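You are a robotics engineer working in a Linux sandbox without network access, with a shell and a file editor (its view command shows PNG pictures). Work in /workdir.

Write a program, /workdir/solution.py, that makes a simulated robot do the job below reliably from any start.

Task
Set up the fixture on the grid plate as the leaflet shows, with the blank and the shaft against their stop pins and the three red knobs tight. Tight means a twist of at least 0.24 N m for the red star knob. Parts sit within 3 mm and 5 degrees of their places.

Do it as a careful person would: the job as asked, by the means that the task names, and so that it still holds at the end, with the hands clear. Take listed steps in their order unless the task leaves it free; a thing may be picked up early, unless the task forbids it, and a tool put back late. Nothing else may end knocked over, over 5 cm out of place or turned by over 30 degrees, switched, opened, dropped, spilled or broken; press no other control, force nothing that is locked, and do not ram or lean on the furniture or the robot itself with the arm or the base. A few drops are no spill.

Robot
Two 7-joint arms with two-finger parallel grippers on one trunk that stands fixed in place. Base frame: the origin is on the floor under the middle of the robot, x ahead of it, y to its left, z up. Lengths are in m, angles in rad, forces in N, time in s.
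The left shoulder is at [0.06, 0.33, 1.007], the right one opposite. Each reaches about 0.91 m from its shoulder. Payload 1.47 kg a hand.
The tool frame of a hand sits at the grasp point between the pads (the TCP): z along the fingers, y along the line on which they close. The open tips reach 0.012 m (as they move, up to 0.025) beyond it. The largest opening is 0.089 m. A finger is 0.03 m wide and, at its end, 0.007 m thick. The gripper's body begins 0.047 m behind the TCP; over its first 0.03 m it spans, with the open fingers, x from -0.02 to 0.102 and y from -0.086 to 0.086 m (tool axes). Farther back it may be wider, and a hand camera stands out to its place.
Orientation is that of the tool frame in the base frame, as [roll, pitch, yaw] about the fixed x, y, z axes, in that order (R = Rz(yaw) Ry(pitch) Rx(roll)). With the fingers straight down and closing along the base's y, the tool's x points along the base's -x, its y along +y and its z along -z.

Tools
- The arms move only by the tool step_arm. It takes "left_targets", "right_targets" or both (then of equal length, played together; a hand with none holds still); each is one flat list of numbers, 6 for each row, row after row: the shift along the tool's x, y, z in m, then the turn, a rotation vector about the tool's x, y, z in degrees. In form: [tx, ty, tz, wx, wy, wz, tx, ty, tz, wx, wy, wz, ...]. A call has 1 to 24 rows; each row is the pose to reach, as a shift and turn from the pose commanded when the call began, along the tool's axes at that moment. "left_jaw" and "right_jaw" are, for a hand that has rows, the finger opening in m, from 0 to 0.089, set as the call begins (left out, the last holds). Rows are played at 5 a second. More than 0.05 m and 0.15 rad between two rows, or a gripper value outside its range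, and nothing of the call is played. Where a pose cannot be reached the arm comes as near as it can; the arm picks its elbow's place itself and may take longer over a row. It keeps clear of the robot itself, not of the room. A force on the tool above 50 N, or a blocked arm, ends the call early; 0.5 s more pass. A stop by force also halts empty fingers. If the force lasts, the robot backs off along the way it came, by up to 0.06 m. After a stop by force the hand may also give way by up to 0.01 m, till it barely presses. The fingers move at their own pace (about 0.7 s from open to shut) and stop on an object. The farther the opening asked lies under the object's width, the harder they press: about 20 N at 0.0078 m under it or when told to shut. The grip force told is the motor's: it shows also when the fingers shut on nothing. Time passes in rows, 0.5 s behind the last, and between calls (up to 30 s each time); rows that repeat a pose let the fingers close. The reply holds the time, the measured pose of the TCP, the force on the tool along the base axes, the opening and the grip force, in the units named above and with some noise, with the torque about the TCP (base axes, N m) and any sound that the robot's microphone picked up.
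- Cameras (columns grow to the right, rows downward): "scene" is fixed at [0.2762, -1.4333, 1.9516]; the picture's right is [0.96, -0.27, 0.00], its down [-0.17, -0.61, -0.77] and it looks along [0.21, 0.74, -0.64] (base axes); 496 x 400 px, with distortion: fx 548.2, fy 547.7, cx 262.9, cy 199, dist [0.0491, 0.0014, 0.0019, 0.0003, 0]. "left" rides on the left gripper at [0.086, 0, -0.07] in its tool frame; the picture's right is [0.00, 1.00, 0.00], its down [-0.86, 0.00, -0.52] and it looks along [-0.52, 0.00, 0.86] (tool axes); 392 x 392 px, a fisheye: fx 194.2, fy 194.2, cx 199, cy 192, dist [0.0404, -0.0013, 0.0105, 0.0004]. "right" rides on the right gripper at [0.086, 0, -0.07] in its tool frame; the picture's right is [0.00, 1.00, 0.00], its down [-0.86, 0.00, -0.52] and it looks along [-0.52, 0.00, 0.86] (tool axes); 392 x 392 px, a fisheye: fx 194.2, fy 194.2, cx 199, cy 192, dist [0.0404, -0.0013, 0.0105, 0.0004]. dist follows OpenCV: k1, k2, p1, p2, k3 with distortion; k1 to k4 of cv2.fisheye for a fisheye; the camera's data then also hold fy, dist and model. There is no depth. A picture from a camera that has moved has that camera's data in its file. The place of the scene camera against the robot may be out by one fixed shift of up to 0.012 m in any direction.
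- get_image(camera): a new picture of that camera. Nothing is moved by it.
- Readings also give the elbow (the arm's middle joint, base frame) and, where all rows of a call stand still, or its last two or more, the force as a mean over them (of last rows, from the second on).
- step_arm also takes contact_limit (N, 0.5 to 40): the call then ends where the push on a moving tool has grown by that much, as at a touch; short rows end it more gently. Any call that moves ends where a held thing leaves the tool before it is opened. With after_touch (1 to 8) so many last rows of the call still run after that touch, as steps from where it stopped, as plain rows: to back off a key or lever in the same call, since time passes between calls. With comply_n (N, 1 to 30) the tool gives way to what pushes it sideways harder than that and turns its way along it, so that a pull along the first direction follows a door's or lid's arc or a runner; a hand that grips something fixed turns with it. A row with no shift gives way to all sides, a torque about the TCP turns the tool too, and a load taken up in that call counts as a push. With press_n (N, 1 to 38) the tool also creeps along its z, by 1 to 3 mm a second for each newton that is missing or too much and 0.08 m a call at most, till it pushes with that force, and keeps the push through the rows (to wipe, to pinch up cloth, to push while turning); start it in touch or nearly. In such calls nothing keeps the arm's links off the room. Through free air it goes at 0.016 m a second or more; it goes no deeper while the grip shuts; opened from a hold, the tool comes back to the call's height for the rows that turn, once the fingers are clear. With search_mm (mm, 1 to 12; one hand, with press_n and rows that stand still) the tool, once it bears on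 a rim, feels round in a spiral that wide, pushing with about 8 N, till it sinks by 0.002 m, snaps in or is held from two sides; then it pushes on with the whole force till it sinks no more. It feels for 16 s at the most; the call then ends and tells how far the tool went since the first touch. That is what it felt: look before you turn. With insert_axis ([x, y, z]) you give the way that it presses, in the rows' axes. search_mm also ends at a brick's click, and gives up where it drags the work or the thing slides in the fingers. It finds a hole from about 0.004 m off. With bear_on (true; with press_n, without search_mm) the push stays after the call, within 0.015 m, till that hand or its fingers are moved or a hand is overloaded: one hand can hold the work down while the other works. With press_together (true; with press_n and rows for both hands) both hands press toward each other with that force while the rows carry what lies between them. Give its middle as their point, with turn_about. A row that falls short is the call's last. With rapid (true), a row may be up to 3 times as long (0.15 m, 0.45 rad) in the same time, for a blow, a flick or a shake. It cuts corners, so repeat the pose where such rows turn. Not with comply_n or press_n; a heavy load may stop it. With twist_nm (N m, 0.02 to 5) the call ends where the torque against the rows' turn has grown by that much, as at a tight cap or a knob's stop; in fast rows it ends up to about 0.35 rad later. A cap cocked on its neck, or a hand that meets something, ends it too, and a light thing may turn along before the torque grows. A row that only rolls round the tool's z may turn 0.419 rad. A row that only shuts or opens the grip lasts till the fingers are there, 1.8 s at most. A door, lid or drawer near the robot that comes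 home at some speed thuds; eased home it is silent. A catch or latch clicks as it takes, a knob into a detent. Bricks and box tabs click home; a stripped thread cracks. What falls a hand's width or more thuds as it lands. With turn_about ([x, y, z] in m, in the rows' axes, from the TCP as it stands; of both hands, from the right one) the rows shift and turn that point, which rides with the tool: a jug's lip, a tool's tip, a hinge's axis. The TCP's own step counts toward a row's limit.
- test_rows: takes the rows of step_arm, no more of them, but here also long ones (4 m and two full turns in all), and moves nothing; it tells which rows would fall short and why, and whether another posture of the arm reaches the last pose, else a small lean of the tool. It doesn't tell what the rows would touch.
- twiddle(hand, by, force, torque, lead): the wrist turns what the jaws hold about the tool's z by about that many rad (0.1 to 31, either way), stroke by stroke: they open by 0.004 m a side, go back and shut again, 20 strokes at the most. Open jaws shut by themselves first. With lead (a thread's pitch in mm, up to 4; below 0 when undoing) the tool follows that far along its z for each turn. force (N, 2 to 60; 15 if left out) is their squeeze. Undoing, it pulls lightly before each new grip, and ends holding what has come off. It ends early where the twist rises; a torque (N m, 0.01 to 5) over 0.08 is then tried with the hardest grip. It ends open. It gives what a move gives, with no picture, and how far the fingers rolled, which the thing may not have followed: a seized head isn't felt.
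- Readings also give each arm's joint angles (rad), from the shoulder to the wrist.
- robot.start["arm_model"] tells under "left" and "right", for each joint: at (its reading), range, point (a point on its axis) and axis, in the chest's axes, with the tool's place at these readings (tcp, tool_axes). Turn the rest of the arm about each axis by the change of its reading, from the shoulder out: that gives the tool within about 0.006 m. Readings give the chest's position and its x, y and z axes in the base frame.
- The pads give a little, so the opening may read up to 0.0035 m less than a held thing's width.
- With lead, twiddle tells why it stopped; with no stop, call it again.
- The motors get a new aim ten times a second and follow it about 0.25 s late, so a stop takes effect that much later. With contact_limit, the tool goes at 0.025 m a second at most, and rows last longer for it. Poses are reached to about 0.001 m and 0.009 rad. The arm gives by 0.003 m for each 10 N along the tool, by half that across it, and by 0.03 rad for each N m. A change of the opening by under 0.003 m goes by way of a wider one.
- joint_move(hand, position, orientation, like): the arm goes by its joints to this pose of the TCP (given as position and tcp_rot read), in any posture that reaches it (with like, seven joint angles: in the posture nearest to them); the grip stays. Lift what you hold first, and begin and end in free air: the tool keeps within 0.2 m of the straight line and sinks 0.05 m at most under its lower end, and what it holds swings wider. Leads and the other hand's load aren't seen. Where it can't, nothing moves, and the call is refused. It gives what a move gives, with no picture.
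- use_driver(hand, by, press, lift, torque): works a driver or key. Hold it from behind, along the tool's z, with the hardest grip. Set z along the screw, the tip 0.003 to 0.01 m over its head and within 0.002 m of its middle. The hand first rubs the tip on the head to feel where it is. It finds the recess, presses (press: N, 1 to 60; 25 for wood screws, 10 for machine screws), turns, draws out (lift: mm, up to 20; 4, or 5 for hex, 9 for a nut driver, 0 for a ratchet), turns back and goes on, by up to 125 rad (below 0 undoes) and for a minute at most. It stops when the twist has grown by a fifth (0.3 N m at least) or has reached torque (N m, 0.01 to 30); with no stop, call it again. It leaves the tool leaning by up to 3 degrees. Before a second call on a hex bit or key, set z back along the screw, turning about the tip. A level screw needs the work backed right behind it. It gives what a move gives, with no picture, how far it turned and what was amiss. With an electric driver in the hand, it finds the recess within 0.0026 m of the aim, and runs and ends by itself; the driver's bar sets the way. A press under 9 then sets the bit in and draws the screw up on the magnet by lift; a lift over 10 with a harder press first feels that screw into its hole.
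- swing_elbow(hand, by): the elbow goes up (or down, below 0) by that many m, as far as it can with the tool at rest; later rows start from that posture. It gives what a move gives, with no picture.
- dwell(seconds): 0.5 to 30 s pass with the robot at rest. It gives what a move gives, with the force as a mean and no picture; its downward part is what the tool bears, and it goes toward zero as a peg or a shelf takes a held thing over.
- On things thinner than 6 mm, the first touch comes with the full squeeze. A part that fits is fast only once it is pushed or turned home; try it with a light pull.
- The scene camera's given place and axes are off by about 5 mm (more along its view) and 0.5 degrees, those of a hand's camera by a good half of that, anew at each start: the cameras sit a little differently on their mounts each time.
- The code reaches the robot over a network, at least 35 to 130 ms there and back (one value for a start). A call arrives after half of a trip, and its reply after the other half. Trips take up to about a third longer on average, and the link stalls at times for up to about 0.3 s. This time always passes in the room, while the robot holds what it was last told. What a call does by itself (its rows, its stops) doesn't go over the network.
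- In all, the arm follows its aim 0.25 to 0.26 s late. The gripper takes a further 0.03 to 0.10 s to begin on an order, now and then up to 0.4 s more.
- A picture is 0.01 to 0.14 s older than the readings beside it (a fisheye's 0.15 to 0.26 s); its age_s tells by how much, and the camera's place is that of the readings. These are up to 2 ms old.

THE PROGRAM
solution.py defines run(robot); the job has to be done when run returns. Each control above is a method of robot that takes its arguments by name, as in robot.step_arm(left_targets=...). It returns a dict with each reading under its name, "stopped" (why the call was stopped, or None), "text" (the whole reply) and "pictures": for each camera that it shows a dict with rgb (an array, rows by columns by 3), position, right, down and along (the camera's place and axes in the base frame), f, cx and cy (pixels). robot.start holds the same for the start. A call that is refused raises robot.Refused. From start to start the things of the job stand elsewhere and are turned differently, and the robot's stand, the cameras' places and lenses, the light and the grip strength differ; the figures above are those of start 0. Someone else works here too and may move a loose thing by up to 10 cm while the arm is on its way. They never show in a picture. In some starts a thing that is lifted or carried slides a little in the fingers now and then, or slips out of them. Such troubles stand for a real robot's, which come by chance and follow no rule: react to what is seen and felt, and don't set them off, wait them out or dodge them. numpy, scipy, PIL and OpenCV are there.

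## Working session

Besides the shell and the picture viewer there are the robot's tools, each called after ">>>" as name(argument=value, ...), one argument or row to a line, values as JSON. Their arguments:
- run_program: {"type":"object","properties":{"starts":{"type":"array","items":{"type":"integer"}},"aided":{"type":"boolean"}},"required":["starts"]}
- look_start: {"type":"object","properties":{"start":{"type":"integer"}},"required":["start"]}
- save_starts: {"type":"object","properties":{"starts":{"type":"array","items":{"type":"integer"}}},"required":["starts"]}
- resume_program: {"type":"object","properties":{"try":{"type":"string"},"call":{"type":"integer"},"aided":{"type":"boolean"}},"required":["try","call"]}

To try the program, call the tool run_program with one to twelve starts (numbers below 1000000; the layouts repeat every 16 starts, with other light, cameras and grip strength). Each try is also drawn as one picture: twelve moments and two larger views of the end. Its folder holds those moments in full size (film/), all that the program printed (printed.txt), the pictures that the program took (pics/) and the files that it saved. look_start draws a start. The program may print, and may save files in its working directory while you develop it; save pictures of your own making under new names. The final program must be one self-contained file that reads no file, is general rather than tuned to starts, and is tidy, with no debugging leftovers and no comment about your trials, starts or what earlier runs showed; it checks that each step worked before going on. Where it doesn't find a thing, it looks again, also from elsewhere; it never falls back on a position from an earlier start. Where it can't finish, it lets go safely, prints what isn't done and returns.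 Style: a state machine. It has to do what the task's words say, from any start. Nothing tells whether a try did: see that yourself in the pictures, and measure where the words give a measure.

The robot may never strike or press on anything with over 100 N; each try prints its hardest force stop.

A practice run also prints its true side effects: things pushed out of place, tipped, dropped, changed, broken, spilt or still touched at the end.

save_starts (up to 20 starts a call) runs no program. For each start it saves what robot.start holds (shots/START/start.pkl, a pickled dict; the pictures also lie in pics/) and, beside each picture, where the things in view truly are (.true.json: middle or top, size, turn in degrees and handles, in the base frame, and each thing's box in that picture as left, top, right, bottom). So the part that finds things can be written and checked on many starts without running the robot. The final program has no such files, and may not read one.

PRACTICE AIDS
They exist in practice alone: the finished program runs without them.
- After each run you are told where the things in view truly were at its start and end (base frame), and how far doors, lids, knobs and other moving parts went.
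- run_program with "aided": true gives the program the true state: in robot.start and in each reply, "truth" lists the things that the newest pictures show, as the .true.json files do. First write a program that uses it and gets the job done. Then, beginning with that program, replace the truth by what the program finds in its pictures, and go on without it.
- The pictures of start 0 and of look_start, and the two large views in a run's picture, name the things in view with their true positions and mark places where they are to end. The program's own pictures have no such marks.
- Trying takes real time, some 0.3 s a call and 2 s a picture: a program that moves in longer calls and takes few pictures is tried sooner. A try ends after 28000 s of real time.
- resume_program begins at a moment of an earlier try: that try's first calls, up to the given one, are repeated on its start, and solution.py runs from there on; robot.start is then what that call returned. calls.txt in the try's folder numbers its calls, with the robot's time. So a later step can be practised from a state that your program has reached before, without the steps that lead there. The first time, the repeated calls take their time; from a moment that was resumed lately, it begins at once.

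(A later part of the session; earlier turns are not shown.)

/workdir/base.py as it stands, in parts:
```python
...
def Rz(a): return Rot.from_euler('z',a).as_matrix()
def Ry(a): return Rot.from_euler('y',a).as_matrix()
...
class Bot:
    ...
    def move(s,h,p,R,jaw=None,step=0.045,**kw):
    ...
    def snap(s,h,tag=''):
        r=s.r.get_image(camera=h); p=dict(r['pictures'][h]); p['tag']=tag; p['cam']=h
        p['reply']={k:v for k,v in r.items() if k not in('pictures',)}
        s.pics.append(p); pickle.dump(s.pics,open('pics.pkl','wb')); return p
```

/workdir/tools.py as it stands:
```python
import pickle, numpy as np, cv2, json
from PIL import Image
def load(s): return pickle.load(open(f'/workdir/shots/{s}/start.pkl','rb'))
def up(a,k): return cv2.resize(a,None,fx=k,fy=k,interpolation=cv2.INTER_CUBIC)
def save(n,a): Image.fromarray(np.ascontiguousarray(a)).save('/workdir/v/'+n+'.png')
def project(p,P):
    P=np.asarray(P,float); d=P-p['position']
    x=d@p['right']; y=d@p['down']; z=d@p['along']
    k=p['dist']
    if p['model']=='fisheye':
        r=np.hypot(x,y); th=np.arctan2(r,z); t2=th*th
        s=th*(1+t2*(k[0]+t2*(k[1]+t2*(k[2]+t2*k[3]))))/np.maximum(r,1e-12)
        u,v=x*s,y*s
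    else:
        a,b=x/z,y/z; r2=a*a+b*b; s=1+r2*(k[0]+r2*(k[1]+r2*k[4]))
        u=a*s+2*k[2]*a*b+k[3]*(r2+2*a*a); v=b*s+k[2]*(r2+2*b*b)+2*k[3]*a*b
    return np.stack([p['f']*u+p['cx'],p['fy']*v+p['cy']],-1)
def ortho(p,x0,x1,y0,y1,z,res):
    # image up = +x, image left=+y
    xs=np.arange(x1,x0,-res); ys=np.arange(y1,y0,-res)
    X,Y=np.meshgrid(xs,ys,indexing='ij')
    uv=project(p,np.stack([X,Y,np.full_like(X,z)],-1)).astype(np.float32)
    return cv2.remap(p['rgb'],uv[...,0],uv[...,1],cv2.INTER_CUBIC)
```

View /workdir/v/a.png

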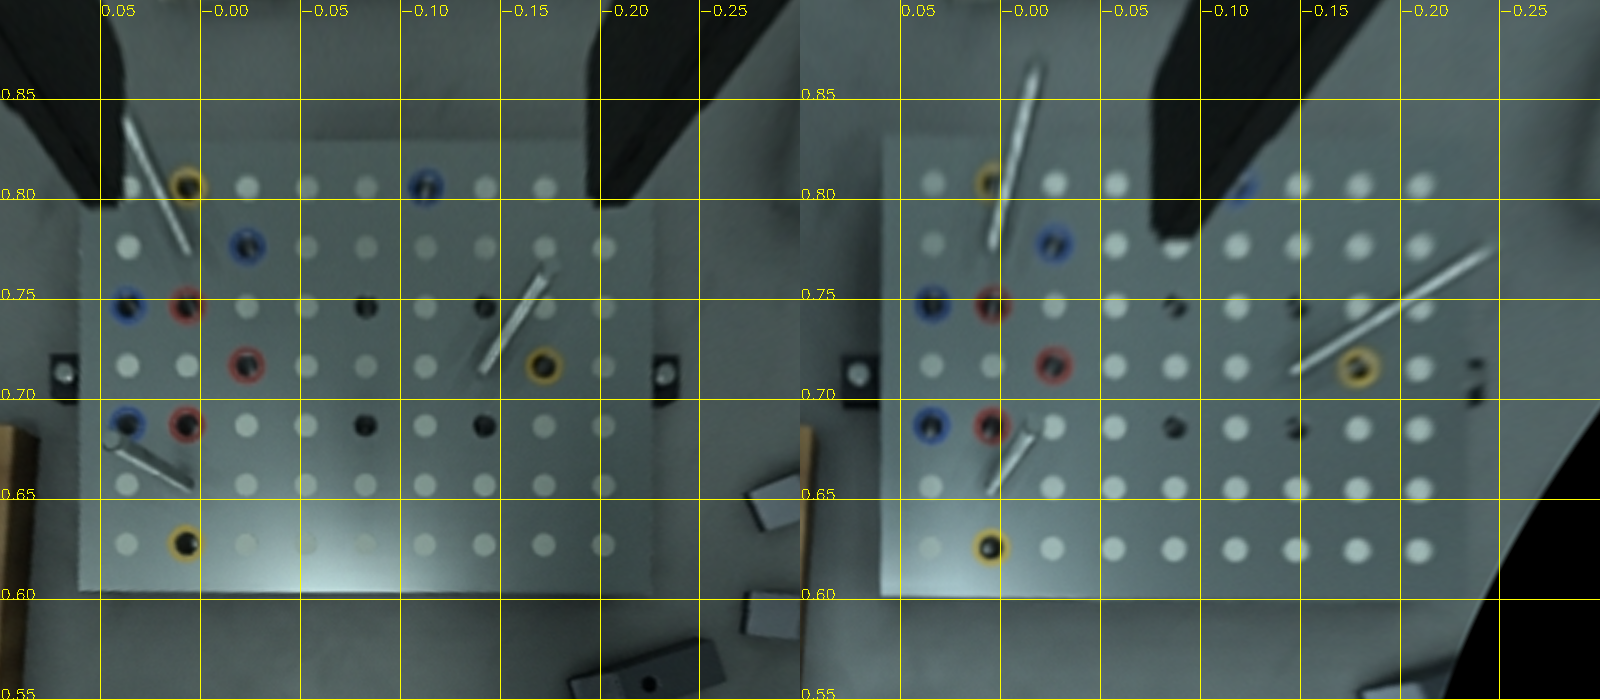

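```bash
cd /workdir; cat >> base.py <<'EOF'
def lean(yaw,tilt):
    # camera on the far side; fingers lean toward heading yaw
    return Rz(np.radians(yaw))@Ry(-np.radians(tilt))@np.diag([1.,-1.,-1.])
def rpy(R): return [float(a) for a in Rot.from_matrix(R).as_euler('xyz')]
EOF
cat base.py > solution.py; cat >> solution.py <<'EOF'
def run(robot):
    b=Bot(robot)
    def go(h,p,R,tag=None,n=1,**kw):
        for i in range(n): b.move(h,p,R,**kw)
        if tag:
            robot.dwell(seconds=0.5); b.snap(h,tag)
    for h,y in (('left',0.4),('right',-0.35)):
        b.last=robot.joint_move(hand=h,position=[0.62,y,0.98],orientation=rpy(lean(0,25)),like=[0,0.2,0,1.7,0,1.0,0])
        print(b.last['text'])
    go('right',[0.70,-0.12,0.93],lean(20,30),'plate',n=4)
    go('right',[0.66,-0.08,0.90],lean(-40,15),'plate',n=3)
    go('right',[0.66,-0.08,0.90],lean(80,15),'plate',n=3)
    go('right',[0.72,-0.10,0.91],lean(20,50),'plate')
    go('right',[0.62,-0.10,0.90],lean(200,0),'plate')
    go('right',[0.70,-0.12,0.93],lean(20,30))
    for y,z,t,yaw in ((-0.2,0.95,80,10),(-0.15,0.90,80,25),(-0.1,0.90,75,30),(-0.2,0.86,85,10)):
        x=0.06+np.sqrt(0.875**2-(y+0.33)**2-(z-1.007)**2)
        go('right',[x-0.02,y,z],lean(yaw,t),'leaf')
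    go('right',[0.75,-0.3,0.95],lean(0,30))
    go('right',[0.80,-0.42,0.88],lean(0,30),'loose')
    go('right',[0.60,-0.40,0.86],lean(0,30),'loose')
    go('right',[0.58,-0.30,0.80],lean(0,30),'loose')
    go('right',[0.60,-0.42,0.81],lean(0,60),'loose')
    go('right',[0.60,-0.42,0.95],lean(0,30))
    go('left',[0.70,0.0,0.93],lean(-25,30),'plate',n=3)
    go('left',[0.64,0.03,0.90],lean(30,15),'plate')
    go('left',[0.66,-0.02,0.90],lean(-80,20),'plate')
    go('left',[0.72,-0.02,0.91],lean(-25,50),'plate')
    go('left',[0.62,0.23,0.90],lean(0,30),'rack')
    go('left',[0.55,0.23,0.85],lean(0,30),'rack')
    go('left',[0.66,0.23,0.85],lean(0,30),'rack')
    go('left',[0.62,0.33,0.85],lean(-90,30),'rack')
    for y,z,t,yaw in ((0.1,0.95,80,-20),(0.05,0.90,80,-25),(0.0,0.92,75,-30)):
        x=0.06+np.sqrt(0.875**2-(y-0.33)**2-(z-1.007)**2)
        go('left',[0.7,0.2,0.97],lean(yaw,45))
        go('left',[x-0.02,y,z],lean(yaw,t),'leaf')
EOF
```

```text
(no output)
```

>>> run_program(
  starts=[0],
)

```text
start 0: the program ran to its end; ended at 98 s after 91 calls; force stops 1, the hardest at 61 N; side effects: none; picture: runs/004_start0/film.png
truly, at the start (base frame, m): red-banded rest pad middle [0.566, 0.334, 0.76], turned -94.0 degrees; red-banded rest pad middle [0.563, 0.283, 0.76], turned -94.0 degrees; red-banded rest pad middle [0.559, 0.232, 0.76], turned -94.0 degrees; blue-banded stop pin middle [0.556, 0.181, 0.768], turned -94.0 degrees; blue-banded stop pin middle [0.553, 0.13, 0.768], turned -94.0 degrees; blue-banded stop pin middle [0.624, 0.33, 0.768], turned -94.0 degrees; blue-banded stop pin middle [0.621, 0.279, 0.768], turned -94.0 degrees; yellow-banded heel post middle [0.617, 0.228, 0.778], turned -94.0 degrees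; yellow-banded heel post middle [0.614, 0.177, 0.778], turned -94.0 degrees; yellow-banded heel post middle [0.611, 0.126, 0.778], turned -94.0 degrees; black vee block middle [0.681, 0.284, 0.768], turned -94.0 degrees; black vee block middle [0.673, 0.164, 0.768], turned -94.0 degrees; square aluminium blank middle [0.86, -0.346, 0.758], turned -105.0 degrees; turned aluminium shaft middle [0.815, -0.484, 0.763], turned -65.0 degrees; steel strap clamp middle [0.59, -0.328, 0.746], turned -96.0 degrees; steel strap clamp middle [0.558, -0.233, 0.746], turned -72.0 degrees
truly, at the end (base frame, m): red-banded rest pad middle [0.563, 0.283, 0.76], turned -94.0 degrees; red-banded rest pad middle [0.559, 0.232, 0.76], turned -94.0 degrees; blue-banded stop pin middle [0.556, 0.181, 0.768], turned -94.0 degrees; blue-banded stop pin middle [0.553, 0.13, 0.768], turned -94.0 degrees; yellow-banded heel post middle [0.614, 0.177, 0.778], turned -94.0 degrees; yellow-banded heel post middle [0.611, 0.126, 0.778], turned -94.0 degrees; black vee block middle [0.673, 0.164, 0.768], turned -94.0 degrees; square aluminium blank middle [0.86, -0.346, 0.758], turned -105.0 degrees; turned aluminium shaft middle [0.815, -0.484, 0.763], turned -65.0 degrees; steel strap clamp middle [0.59, -0.328, 0.746], turned -96.0 degrees; steel strap clamp middle [0.558, -0.233, 0.746], turned -72.0 degrees; steel strap clamp middle [0.665, -0.33, 0.746], turned -66.0 degrees; red star knob middle [0.591, -0.436, 0.751], turned -82.0 degrees; red star knob middle [0.612, -0.535, 0.751], turned -99.0 degrees; red star knob middle [0.661, -0.452, 0.751], turned -76.0 degrees; leaflet middle [1.049, -0.165, 0.873], turned -84.0 degrees
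7  0.   0.93] err [2.6 5.8 1.5] [-1.08 -0.03 -0.2 ] None [0.545, 0.56, -0.093, 1.59, 0.094, 0.461, -0.028] [-3.9, 23.3, 4.2] 0.0865 56.3
move left [0.7  0.   0.93] err [2.7 3.2 1.6] [-0.33 -0.06 -0.08] None [0.562, 0.567, -0.106, 1.576, 0.079, 0.476, -0.009] [-3.7, 28.9, 6.1] 0.0865 57.0
move left [0.64 0.03 0.9 ] err [ 12.4 -17.3  13.4] [ -1.22  -6.61 -16.25] None [0.899, 0.571, -0.443, 1.585, 0.033, 0.731, 0.782] [-17.9, 25.1, 11.9] 0.0865 59.9
move left [ 0.66 -0.02  0.9 ] err [  1.5  -7.2 -10.1] [2.87 2.04 1.71] None [0.361, 0.759, 0.164, 1.237, 0.155, 0.99, -0.965] [2.5, 5.5, 1.3] 0.0887 64.1
move left [ 0.72 -0.02  0.91] err [-31.8 -21.2 -12. ] [ 1.26 -1.17 -5.59] None [0.581, 0.632, 0.016, 1.81, 0.379, -0.194, -0.363] [-48.0, 7.9, -4.9] 0.0904 67.8
move left [0.62 0.23 0.9 ] err [  21.  -206.9   -6.6] [ -0.37  -9.14 -15.6 ] stopped in row 5 (left hand): the force on the tool passed its limit at 61 N (the readings are from after the stop) (hand on the other arm); the commanded pose is now the measured one [1.1, 0.51, -0.59, 2.009, 0.384, 0.059, 0.009] [-0.9, 1.5, -0.3] 0.0886 70.4
move left [0.55 0.23 0.85] err [ 3.  -1.7 -3.8] [-1.32  0.44 -0.76] None [1.075, 0.19, -0.784, 2.52, 0.351, -0.016, -0.023] [0.0, -0.4, -0.4] 0.0886 73.4
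move left [0.66 0.23 0.85] err [0.  0.8 0.3] [ 0.08  0.09 -0.24] None [0.705, 0.442, -0.499, 2.117, 0.44, 0.138, -0.126] [-0.2, 0.0, 0.4] 0.0886 75.8
move left [0.62 0.33 0.85] err [-0.7 -1.1  0.8] [ 0.21 -0.18  0.09] None [-0.356, 0.504, 0.209, 1.768, 0.489, 1.026, -2.026] [0.6, -0.6, 0.1] 0.0886 80.1
move left [0.7  0.2  0.97] err [0.6 2.4 0.3] [-0.44 -0.18  0.17] None [0.133, 0.267, 0.124, 2.033, 0.702, 0.075, -0.785] [-0.2, -0.4, 0.3] 0.0886 84.5
move left [0.8823 0.1    0.95  ] err [ 0.1  3.4 -0.8] [0.15 0.69 0.38] None [-0.136, 1.318, 1.019, 1.148, 0.209, -0.518, -1.148] [-0.2, 0.1, -0.1] 0.0886 86.0
move left [0.7  0.2  0.97] err [-0.1 -1.5 -2.1] [-0.09 -0.82 -0.46] None [-0.119, 0.286, 0.384, 2.025, 0.733, 0.089, -0.944] [0.1, -0.3, -0.2] 0.0886 88.9
move left [0.8621 0.05   0.9   ] err [ 0.  -1.6 -1.4] [ 0.55  0.77 -0.13] None [-0.115, 1.477, 1.148, 1.141, 0.065, -0.525, -1.223] [-0.7, -0.2, -0.7] 0.0886 90.8
move left [0.7  0.2  0.97] err [-0.7  0.2 -3. ] [-0.28 -0.54  0.12] None [-0.279, 0.304, 0.531, 2.011, 0.73, 0.143, -1.037] [-0.8, -1.0, 0.7] 0.0886 94.4
move left [0.8457 0.     0.92  ] err [-0.1  0.7  1.6] [0.1  0.07 0.29] None [-0.03, 1.326, 1.044, 1.148, 0.33, -0.438, -1.299] [0.2, 0.1, -0.8] 0.0886 97.1
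```

```bash
cd /workdir; grep -v "^left_\|^right_\|^chest" runs/004_start0/printed.txt | cut -c1-330 | head -34; grep -h "joint angles" runs/004_start0/printed.txt
```

```text
t: 3.3
t: 6.7
move right [ 0.7  -0.12  0.93] err [ 0.4  0.4 -0.8] [-0.2   0.03 -0.11] None [0.311, 0.419, 0.007, 1.812, 0.028, 0.391, -0.056] [0.1, -1.0, 0.5] 0.0886 8.4
move right [ 0.7  -0.12  0.93] err [-0.2 -0.3  0.1] [-0.07 -0.05  0.47] None [0.3, 0.414, 0.016, 1.817, 0.037, 0.389, -0.073] [-0.4, -0.3, 0.5] 0.0886 9.2
move right [ 0.7  -0.12  0.93] err [-0.4  1.1  0.1] [-0.07 -0.05 -0.05] None [0.309, 0.415, 0.009, 1.815, 0.03, 0.389, -0.058] [0.2, -0.2, -1.3] 0.0886 9.9
move right [ 0.7  -0.12  0.93] err [ 0.6 -0.2  0.2] [-0.01 -0.03 -0.02] None [0.305, 0.415, 0.01, 1.813, 0.033, 0.389, -0.061] [-0.1, 0.2, -0.2] 0.0886 10.7
move right [ 0.66 -0.08  0.9 ] err [-0.4 -0.2  0.5] [ 0.06 -0.07 -0.08] None [0.716, 0.614, -0.332, 1.457, -0.059, 0.986, 1.182] [-0.2, 0.3, -0.1] 0.0886 14.2
move right [ 0.66 -0.08  0.9 ] err [-0.4 -0.2 -0.7] [0.09 0.06 0.02] None [0.714, 0.618, -0.33, 1.456, -0.059, 0.988, 1.18] [0.9, 0.8, -0.1] 0.0886 14.9
move right [ 0.66 -0.08  0.9 ] err [-0.2  0.8  0.4] [0.09 0.06 0.02] None [0.714, 0.618, -0.328, 1.45, -0.058, 0.991, 1.18] [0.8, -0.3, 0.1] 0.0886 15.7
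move right [ 0.66 -0.08  0.9 ] err [0.2 0.3 0.2] [-0.36 -0.14 -0.07] None [0.117, 0.593, 0.278, 1.485, 0.084, 0.951, -1.101] [0.3, 0.6, 0.1] 0.0886 20.7
move right [ 0.66 -0.08  0.9 ] err [-0.2 -1.   0.1] [0.35 0.25 0.01] None [0.108, 0.595, 0.283, 1.485, 0.096, 0.955, -1.11] [-0.4, 0.8, -0.3] 0.0886 21.5
move right [ 0.66 -0.08  0.9 ] err [0.2 0.3 0.1] [-0.36 -0.14 -0.13] None [0.119, 0.593, 0.278, 1.485, 0.084, 0.951, -1.1] [-0.2, 1.2, -0.8] 0.0886 22.3
move right [ 0.72 -0.1   0.91] err [ 0.1 -0.4 -0.2] [0.41 0.01 0.18] None [0.23, 0.532, 0.213, 1.93, 0.532, -0.222, -0.559] [0.5, -0.4, 0.1] 0.0886 25.9
move right [ 0.62 -0.1   0.9 ] err [-0.1  0.4 -0.8] [ 0.46  0.17 -0.2 ] None [1.236, 1.065, -1.398, 1.464, 1.052, 1.477, 2.637] [0.6, 0.0, 0.4] 0.0886 33.1
move right [ 0.7  -0.12  0.93] err [-65.6  16.4 -25.3] [-35.92 -13.54 142.66] None [1.161, 1.326, -1.693, 1.433, 1.485, 1.773, 3.058] [0.0, -0.1, 0.2] 0.0886 36.6
move right [ 0.9034 -0.2     0.95  ] err [-267.8   96.2  -45.1] [-101.02   -7.33  121.29] None [1.145, 1.408, -1.78, 1.429, 1.58, 1.848, 3.065] [0.0, -0.3, 0.7] 0.0886 37.3
move right [ 0.8896 -0.15    0.9   ] err [-254.9   46.3    5.1] [-94.27 -19.56 110.46] None [1.148, 1.407, -1.778, 1.433, 1.578, 1.848, 3.063] [0.5, -0.2, -0.4] 0.0886 39.2
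move right [ 0.8774 -0.1     0.9   ] err [-242.7   -3.7    5.1] [-86.42 -22.67 110.25] None [1.148, 1.407, -1.778, 1.433, 1.578, 1.848, 3.063] [-0.2, -0.5, 0.0] 0.0886 41.0
move right [ 0.8927 -0.2     0.86  ] err [-258.    96.3   45.1] [-106.49   -7.05  116.9 ] None [1.148, 1.407, -1.778, 1.433, 1.578, 1.848, 3.063] [0.3, 0.1, 0.8] 0.0886 42.9
move right [ 0.75 -0.3   0.95] err [-115.3  196.3  -44.9] [-41.27  -7.55 161.22] None [1.148, 1.407, -1.778, 1.433, 1.578, 1.848, 3.063] [0.2, 0.2, 0.3] 0.0886 44.8
move right [ 0.8  -0.42  0.88] err [-165.3  316.3   25.1] [-41.27  -7.55 161.22] None [1.148, 1.407, -1.778, 1.433, 1.578, 1.848, 3.063] [0.6, 0.1, -0.2] 0.0886 45.5
move right [ 0.6  -0.4   0.86] err [ 34.7 296.3  45.1] [-41.27  -7.55 161.22] None [1.148, 1.407, -1.778, 1.433, 1.578, 1.848, 3.063] [-0.1, 0.2, 0.5] 0.0886 47.4
move right [ 0.58 -0.3   0.8 ] err [ 54.7 196.3 105.1] [-41.27  -7.55 161.22] None [1.148, 1.407, -1.778, 1.433, 1.578, 1.848, 3.063] [-0.1, -0.5, 0.1] 0.0886 49.2
move right [ 0.6  -0.42  0.81] err [ 34.1 315.8  94.5] [-81.27  -2.93 144.19] None [1.155, 1.382, -1.751, 1.443, 1.557, 1.824, 3.056] [0.8, -0.1, 0.2] 0.0886 51.1
move right [ 0.6  -0.42  0.95] err [ 34.3 315.1 -45.5] [-41.38  -8.26 161.01] None [1.155, 1.382, -1.752, 1.445, 1.555, 1.824, 3.056] [0.8, 0.0, -0.3] 0.0886 53.0
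move left [0.7  0.   0.93] err [ 2.6 12.   1.8] [-0.74  0.01 -0.83] None [0.529, 0.552, -0.084, 1.599, 0.101, 0.466, -0.056] [-4.2, 16.5, 2.8] 0.0881 55.5
move left [0.7  0.   0.93] err [2.6 5.8 1.5] [-1.08 -0.03 -0.2 ] None [0.545, 0.56, -0.093, 1.59, 0.094, 0.461, -0.028] [-3.9, 23.3, 4.2] 0.0865 56.3
move left [0.7  0.   0.93] err [2.7 3.2 1.6] [-0.33 -0.06 -0.08] None [0.562, 0.567, -0.106, 1.576, 0.079, 0.476, -0.009] [-3.7, 28.9, 6.1] 0.0865 57.0
move left [0.64 0.03 0.9 ] err [ 12.4 -17.3  13.4] [ -1.22  -6.61 -16.25] None [0.899, 0.571, -0.443, 1.585, 0.033, 0.731, 0.782] [-17.9, 25.1, 11.9] 0.0865 59.9
move left [ 0.66 -0.02  0.9 ] err [  1.5  -7.2 -10.1] [2.87 2.04 1.71] None [0.361, 0.759, 0.164, 1.237, 0.155, 0.99, -0.965] [2.5, 5.5, 1.3] 0.0887 64.1
move left [ 0.72 -0.02  0.91] err [-31.8 -21.2 -12. ] [ 1.26 -1.17 -5.59] None [0.581, 0.632, 0.016, 1.81, 0.379, -0.194, -0.363] [-48.0, 7.9, -4.9] 0.0904 67.8
move left [0.62 0.23 0.9 ] err [  21.  -206.9   -6.6] [ -0.37  -9.14 -15.6 ] stopped in row 5 (left hand): the force on the tool passed its limit at 61 N (the readings are from after the stop) (hand on the other arm); the commanded pose is now the measured one [1.1, 0.51, -0.59, 2.009, 0.384, 0.059, 0.009] [-0.9, 1.5, -0.3] 0.08
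move left [0.55 0.23 0.85] err [ 3.  -1.7 -3.8] [-1.32  0.44 -0.76] None [1.075, 0.19, -0.784, 2.52, 0.351, -0.016, -0.023] [0.0, -0.4, -0.4] 0.0886 73.4
move left [0.66 0.23 0.85] err [0.  0.8 0.3] [ 0.08  0.09 -0.24] None [0.705, 0.442, -0.499, 2.117, 0.44, 0.138, -0.126] [-0.2, 0.0, 0.4] 0.0886 75.8
left_joint angles: [0.267, 0.044, -0.408, 2.121, 0.145, 0.55, -0.243]
right_joint angles: [1.471, -0.436, -0.86, 2.005, -0.33, 1.438, -2.436]
left_joint angles: [0.269, 0.042, -0.408, 2.121, 0.143, 0.55, -0.243]
right_joint angles: [0.129, 0.026, -0.169, 2.14, 0.045, 0.541, -0.072]
```

View /workdir/runs/004_start0/film.png

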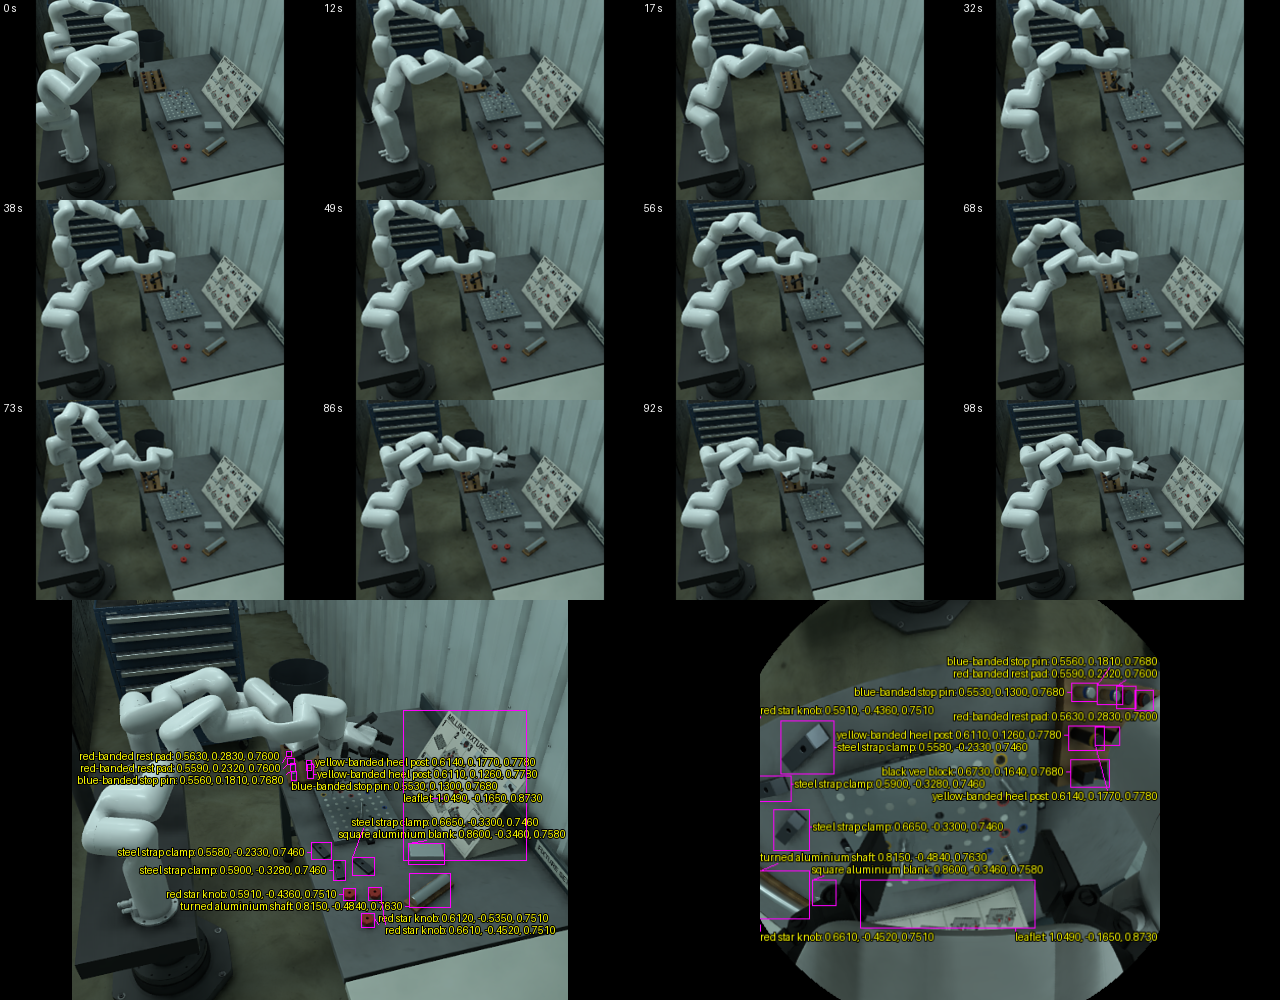

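```bash
cd /workdir; python3 -c "
from tools import *
P=pickle.load(open('runs/004_start0/pics.pkl','rb'))
print([(i,p['cam'],p['tag']) for i,p in enumerate(P)])
save('a',np.vstack([np.hstack([up(P[i]['rgb'],1.6) for i in r]) for r in ((0,1,3),(18,19,23))]))
"
```

```text
[(0, 'right', 'plate'), (1, 'right', 'plate'), (2, 'right', 'plate'), (3, 'right', 'plate'), (4, 'right', 'plate'), (5, 'right', 'leaf'), (6, 'right', 'leaf'), (7, 'right', 'leaf'), (8, 'right', 'leaf'), (9, 'right', 'loose'), (10, 'right', 'loose'), (11, 'right', 'loose'), (12, 'right', 'loose'), (13, 'left', 'plate'), (14, 'left', 'plate'), (15, 'left', 'plate'), (16, 'left', 'plate'), (17, 'left', 'rack'), (18, 'left', 'rack'), (19, 'left', 'rack'), (20, 'left', 'rack'), (21, 'left', 'leaf'), (22, 'left', 'leaf'), (23, 'left', 'leaf')]
```

View /workdir/v/a.png

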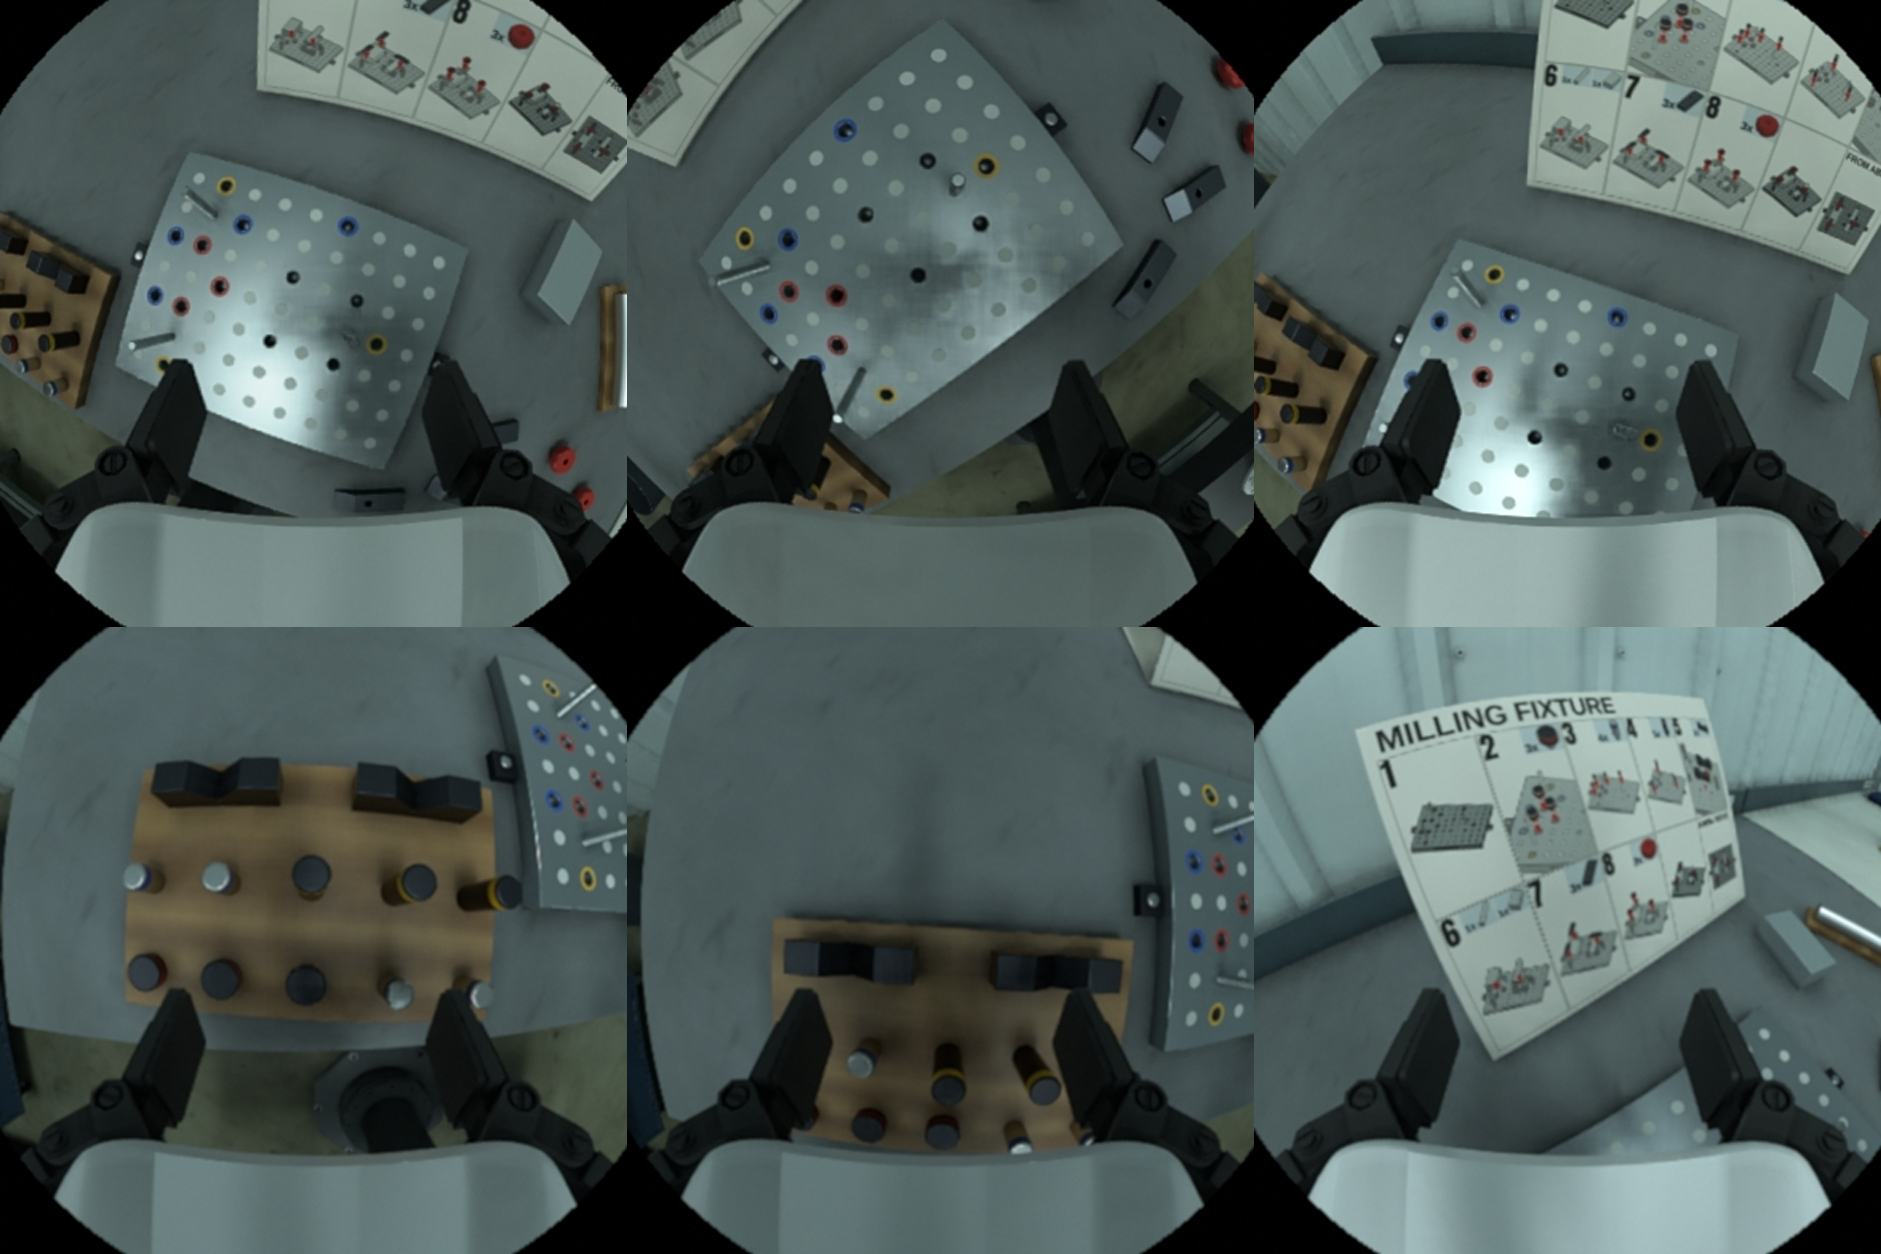

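```bash
cd /workdir; cat > base.py <<'EOF'
import numpy as np, pickle
from scipy.spatial.transform import Rotation as Rot
FLIP=np.diag([1.,-1.,-1.])
def lean(yaw,tilt,roll=0.):
    return Rot.from_euler('ZYX',[yaw,-tilt,roll],degrees=True).as_matrix()@FLIP
def angles(R):
    a=Rot.from_matrix(R@FLIP).as_euler('ZYX',degrees=True); return np.array([a[0],-a[1],a[2]])
def rpy(R): return [float(a) for a in Rot.from_matrix(R).as_euler('xyz')]
class Bot:
    def __init__(s,robot):
        s.r=robot; s.last=robot.start; s.pics=[]; s.cmd={h:s.pose(h) for h in ('left','right')}
    def pose(s,h):
        return np.array(s.last[h+'_position']),Rot.from_euler('xyz',s.last[h+'_tcp_rot']).as_matrix()
    def play(s,h,poses,jaw=None,**kw):
        p0,R0=s.cmd[h]
        a={h+'_targets':[float(x) for p,R in poses for x in np.r_[R0.T@(p-p0),np.degrees(Rot.from_matrix(R0.T@R).as_rotvec())]]}
        if jaw is not None: a[h+'_jaw']=jaw
        s.last=s.r.step_arm(**a,**kw)
        s.cmd[h]=s.pose(h) if (s.last['stopped'] or 'press_n' in kw) else poses[-1]
        s.log(h,*poses[-1])
    def log(s,h,p,R):
        q,Q=s.pose(h); L=s.last
        print(h[0],np.round(p,4),'err',np.round((q-p)*1000,1),np.round(np.degrees(Rot.from_matrix(Q@R.T).as_rotvec()),2),'F',L[h+'_wrist_force'],'T',L[h+'_ft_torque'],L[h+'_opening'],L[h+'_grasp_force'],L['t'],L['stopped'] or '',[(k,v) for k,v in L.items() if not k.startswith(('left','right','chest')) and k not in('t','text','stopped','pictures','truth')])
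    def move(s,h,p,yaw,tilt,jaw=None,step=0.045,hold=1,**kw):
        p=np.array(p,float); p0,R0=s.cmd[h]; a0=angles(R0); a=np.array([yaw,tilt,0.])
        n=int(max(1,np.ceil(np.linalg.norm(p-p0)/step),np.ceil(np.linalg.norm(a-a0)/7.5)))
        poses=[(p0+(p-p0)*k/n,lean(*(a0+(a-a0)*k/n))) for k in range(1,n+1)]
        poses+=poses[-1:]*hold
        for i in range(0,len(poses),24):
            s.play(h,poses[i:i+24],jaw,**kw)
            if s.last['stopped']: break
        if not kw and np.linalg.norm(s.pose(h)[0]-p)>0.01: raise RuntimeError(s.last['text'])
        return s.last
    def home(s):
        for h,y in (('left',0.4),('right',-0.4)):
            p=np.array([0.62,y,0.98]); s.last=s.r.joint_move(hand=h,position=list(p),orientation=rpy(lean(0,25)),like=[0,0.2,0,1.7,0,1.0,0])
            s.cmd[h]=(p,lean(0,25)); s.log(h,*s.cmd[h])
    def snap(s,h,tag='',of=None):
        r=s.r.get_image(camera=h); p=dict(r['pictures'][h]); p['tag']=tag; p['cam']=h
        p['state']={k:v for k,v in s.last.items() if k not in('pictures','text')}; p['truth']=r.get('truth')
        s.pics.append(p); pickle.dump(s.pics,open('pics.pkl','wb')); return p
    def calib(s):
        for h,views in (('right',[([0.68,-0.10,0.92],20,30),([0.66,-0.08,0.90],-40,10),([0.66,-0.10,0.90],80,10),([0.70,-0.10,0.88],20,45)]),
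                        ('left',[([0.68,-0.03,0.92],-25,30),([0.65,-0.01,0.90],30,15),([0.65,-0.01,0.90],-85,15),([0.70,-0.03,0.88],-25,45)])):
            for v in views: s.move(h,*v); s.snap(h,'plate')
            s.move(h,[0.62,0.0,0.98],0,25); s.move(h,[0.62,0.4 if h=='left' else -0.4,0.98],0,25)
EOF
cat base.py > solution.py; cat >> solution.py <<'EOF'
def run(robot):
    b=Bot(robot); b.home(); b.calib()
    def go(h,p,yaw,t,tag=None):
        b.move(h,p,yaw,t)
        if tag: b.snap(h,tag)
    go('right',[0.8,-0.25,0.95],0,50)
    for y,z,t,yaw in ((-0.25,0.86,55,0),(-0.22,0.83,50,0),(-0.17,0.83,50,10),(-0.25,0.93,70,0),(-0.14,0.93,70,10),(-0.09,0.85,55,20)):
        x=0.06+np.sqrt(0.875**2-(y+0.33)**2-(z-1.007)**2)
        go('right',[x-0.025,y,z],yaw,t,'leaf')
    go('right',[0.75,-0.3,0.95],0,30)
    go('right',[0.78,-0.35,0.86],0,30,'loose')
    go('right',[0.78,-0.50,0.86],0,35,'loose')
    go('right',[0.78,-0.44,0.82],-20,50,'loose')
    go('right',[0.58,-0.40,0.86],0,30,'loose')
    go('right',[0.54,-0.30,0.79],0,30,'loose')
    go('right',[0.54,-0.30,0.79],0,60,'loose')
    go('right',[0.56,-0.45,0.80],0,30,'loose')
    go('right',[0.56,-0.45,0.80],0,65,'loose')
    go('right',[0.60,-0.42,0.95],0,30)
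    go('left',[0.62,0.23,0.90],0,30,'rack')
    go('left',[0.55,0.23,0.85],0,30,'rack')
    go('left',[0.66,0.23,0.85],0,30,'rack')
    go('left',[0.62,0.33,0.85],-70,30,'rack')
    go('left',[0.55,0.26,0.83],0,65,'rack')
    go('left',[0.66,0.26,0.85],0,55,'rack')
EOF
```

```text
(no output)
```

>>> run_program(
  starts=[4],
)

```text
start 4: the program ran to its end; ended at 86 s after 65 calls; force stops 0; side effects: none; picture: runs/005_start4/film.png
truly, at the start (base frame, m): red-banded rest pad middle [0.611, 0.314, 0.76], turned -80.0 degrees; red-banded rest pad middle [0.619, 0.263, 0.76], turned -80.0 degrees; red-banded rest pad middle [0.628, 0.213, 0.76], turned -80.0 degrees; blue-banded stop pin middle [0.636, 0.163, 0.768], turned -80.0 degrees; blue-banded stop pin middle [0.645, 0.113, 0.768], turned -80.0 degrees; blue-banded stop pin middle [0.668, 0.323, 0.768], turned -80.0 degrees; blue-banded stop pin middle [0.676, 0.273, 0.768], turned -80.0 degrees; yellow-banded heel post middle [0.685, 0.223, 0.778], turned -80.0 degrees; yellow-banded heel post middle [0.693, 0.172, 0.778], turned -80.0 degrees; yellow-banded heel post middle [0.702, 0.122, 0.778], turned -80.0 degrees; black vee block middle [0.734, 0.292, 0.768], turned -80.0 degrees; black vee block middle [0.754, 0.174, 0.768], turned -80.0 degrees; square aluminium blank middle [0.804, -0.312, 0.758], turned -94.0 degrees; turned aluminium shaft middle [0.724, -0.506, 0.763], turned -65.0 degrees; steel strap clamp middle [0.558, -0.293, 0.746], turned -118.0 degrees; steel strap clamp middle [0.648, -0.286, 0.746], turned -81.0 degrees
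truly, at the end (base frame, m): red-banded rest pad middle [0.611, 0.314, 0.76], turned -80.0 degrees; red-banded rest pad middle [0.619, 0.263, 0.76], turned -80.0 degrees; red-banded rest pad middle [0.628, 0.213, 0.76], turned -80.0 degrees; blue-banded stop pin middle [0.636, 0.163, 0.768], turned -80.0 degrees; blue-banded stop pin middle [0.645, 0.113, 0.768], turned -80.0 degrees; blue-banded stop pin middle [0.668, 0.323, 0.768], turned -80.0 degrees; blue-banded stop pin middle [0.676, 0.273, 0.768], turned -80.0 degrees; yellow-banded heel post middle [0.685, 0.223, 0.778], turned -80.0 degrees; yellow-banded heel post middle [0.693, 0.172, 0.778], turned -80.0 degrees; yellow-banded heel post middle [0.702, 0.122, 0.778], turned -80.0 degrees; black vee block middle [0.734, 0.292, 0.768], turned -80.0 degrees; black vee block middle [0.754, 0.174, 0.768], turned -80.0 degrees; square aluminium blank middle [0.804, -0.312, 0.758], turned -94.0 degrees; turned aluminium shaft middle [0.724, -0.506, 0.763], turned -65.0 degrees; steel strap clamp middle [0.558, -0.293, 0.746], turned -118.0 degrees; steel strap clamp middle [0.648, -0.286, 0.746], turned -81.0 degrees
2, 0.04, -0.01] 0.0889 0.0 46.4  []
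r [ 0.8768 -0.17    0.83  ] err [-0.2  0.1  1.5] [ 0.04 -0.13  0.04] F [1.2, -0.2, 0.6] T [-0.01, 0.03, 0.01] 0.0889 0.1 47.8  []
r [ 0.9029 -0.25    0.93  ] err [-0.1 -0.4  1.6] [0.01 0.16 0.14] F [0.0, -0.5, -0.6] T [0.03, -0.04, -0.03] 0.0889 0.0 49.5  []
r [ 0.8856 -0.14    0.93  ] err [-0.1 -0.7  0.3] [ 0.05 -0.01  0.17] F [0.2, -0.1, -0.2] T [0.0, -0.01, 0.03] 0.0889 0.1 51.2  []
r [ 0.8617 -0.09    0.85  ] err [ 0.6 -0.1  0.6] [-0.15  0.06  0.11] F [0.8, 0.0, 0.5] T [-0.02, 0.0, 0.05] 0.0889 0.0 53.0  []
r [ 0.75 -0.3   0.95] err [-0.5 -0.1 -0.5] [ 0.18 -0.08 -0.01] F [0.0, 0.0, -0.8] T [-0.02, 0.05, 0.0] 0.0889 0.1 55.4  []
r [ 0.78 -0.35  0.86] err [-0.6 -0.5  0.1] [ 0.18 -0.08  0.1 ] F [0.2, 0.1, 0.0] T [0.02, 0.02, -0.01] 0.0889 0.0 56.8  []
r [ 0.78 -0.5   0.86] err [ 0.8  0.2 -0.1] [-0.07 -0.01  0.06] F [-0.3, 0.8, -0.5] T [0.01, 0.03, 0.0] 0.0889 0.1 58.8  []
r [ 0.78 -0.44  0.82] err [-0.1 -0.3  0.5] [0.13 0.18 0.07] F [-0.6, 0.5, 0.2] T [0.01, 0.08, 0.01] 0.0889 0.1 60.6  []
r [ 0.58 -0.4   0.86] err [ 0.4 -0.4 -1.3] [ 0.08 -0.02 -0.07] F [0.5, 0.0, -0.7] T [-0.02, 0.01, 0.01] 0.0889 0.0 62.8  []
r [ 0.54 -0.3   0.79] err [ 0.2 -0.3 -0.2] [-0.03 -0.02 -0.13] F [-0.6, -0.8, -0.7] T [-0.02, 0.0, 0.0] 0.0889 0.1 64.8  []
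r [ 0.54 -0.3   0.79] err [0.5 0.  0.7] [-0.19 -0.1   0.19] F [0.0, -0.3, -0.8] T [0.01, 0.03, 0.01] 0.0889 0.2 66.8  []
r [ 0.56 -0.45  0.8 ] err [ 1.2 -0.9  0.6] [-0.02 -0.02  0.16] F [0.5, -1.0, 0.2] T [-0.02, -0.01, 0.0] 0.0889 0.0 68.6  []
r [ 0.56 -0.45  0.8 ] err [-0.1 -0.1 -0.4] [0.09 0.2  0.07] F [0.2, 0.5, 0.4] T [0.0, 0.0, 0.0] 0.0889 0.0 70.6  []
r [ 0.6  -0.42  0.95] err [-0.1 -0.3  0.4] [ 0.18 -0.02  0.1 ] F [0.0, -0.4, -0.3] T [0.04, -0.01, -0.01] 0.0889 0.1 72.6  []
l [0.62 0.23 0.9 ] err [-1.   0.7  0. ] [ 0.18 -0.02 -0.24] F [0.5, 0.3, -0.6] T [-0.02, 0.0, 0.01] 0.0889 0.1 74.6  []
l [0.55 0.23 0.85] err [-1.2  0.2 -0.4] [ 0.18 -0.08 -0.13] F [0.0, 0.4, 0.6] T [0.01, 0.03, 0.03] 0.0889 0.1 76.0  []
l [0.66 0.23 0.85] err [ 0.5 -0.7 -0.2] [ 0.18  0.09 -0.18] F [-1.0, 1.2, 0.0] T [0.02, -0.01, -0.01] 0.0889 0.2 77.6  []
l [0.62 0.33 0.85] err [-0.4  1.7  0.1] [-0.05 -0.1   0.14] F [-0.1, 0.0, 0.1] T [0.0, 0.03, 0.01] 0.0889 0.0 80.6  []
l [0.55 0.26 0.83] err [-0.1  0.5  0.3] [-0.04 -0.09 -0.2 ] F [-0.3, 0.7, 0.0] T [0.0, -0.01, -0.03] 0.0889 0.1 83.8  []
l [0.66 0.26 0.85] err [-0.1 -0.5 -0.3] [ 0.12 -0.    0.05] F [0.5, -0.5, 0.3] T [0.01, -0.01, -0.06] 0.0889 0.0 85.4  []
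```

```bash
cd /workdir; python3 -c "
from tools import *
P=pickle.load(open('runs/005_start4/pics.pkl','rb'))
print([(i,p['cam'],p['tag']) for i,p in enumerate(P)])
save('a',np.vstack([np.hstack([up(P[i]['rgb'][0:240,40:352],2) for i in r]) for r in ((8,9,10),(11,12,13))]))
"
```

```text
[(0, 'right', 'plate'), (1, 'right', 'plate'), (2, 'right', 'plate'), (3, 'right', 'plate'), (4, 'left', 'plate'), (5, 'left', 'plate'), (6, 'left', 'plate'), (7, 'left', 'plate'), (8, 'right', 'leaf'), (9, 'right', 'leaf'), (10, 'right', 'leaf'), (11, 'right', 'leaf'), (12, 'right', 'leaf'), (13, 'right', 'leaf'), (14, 'right', 'loose'), (15, 'right', 'loose'), (16, 'right', 'loose'), (17, 'right', 'loose'), (18, 'right', 'loose'), (19, 'right', 'loose'), (20, 'right', 'loose'), (21, 'right', 'loose'), (22, 'left', 'rack'), (23, 'left', 'rack'), (24, 'left', 'rack'), (25, 'left', 'rack'), (26, 'left', 'rack'), (27, 'left', 'rack')]
```

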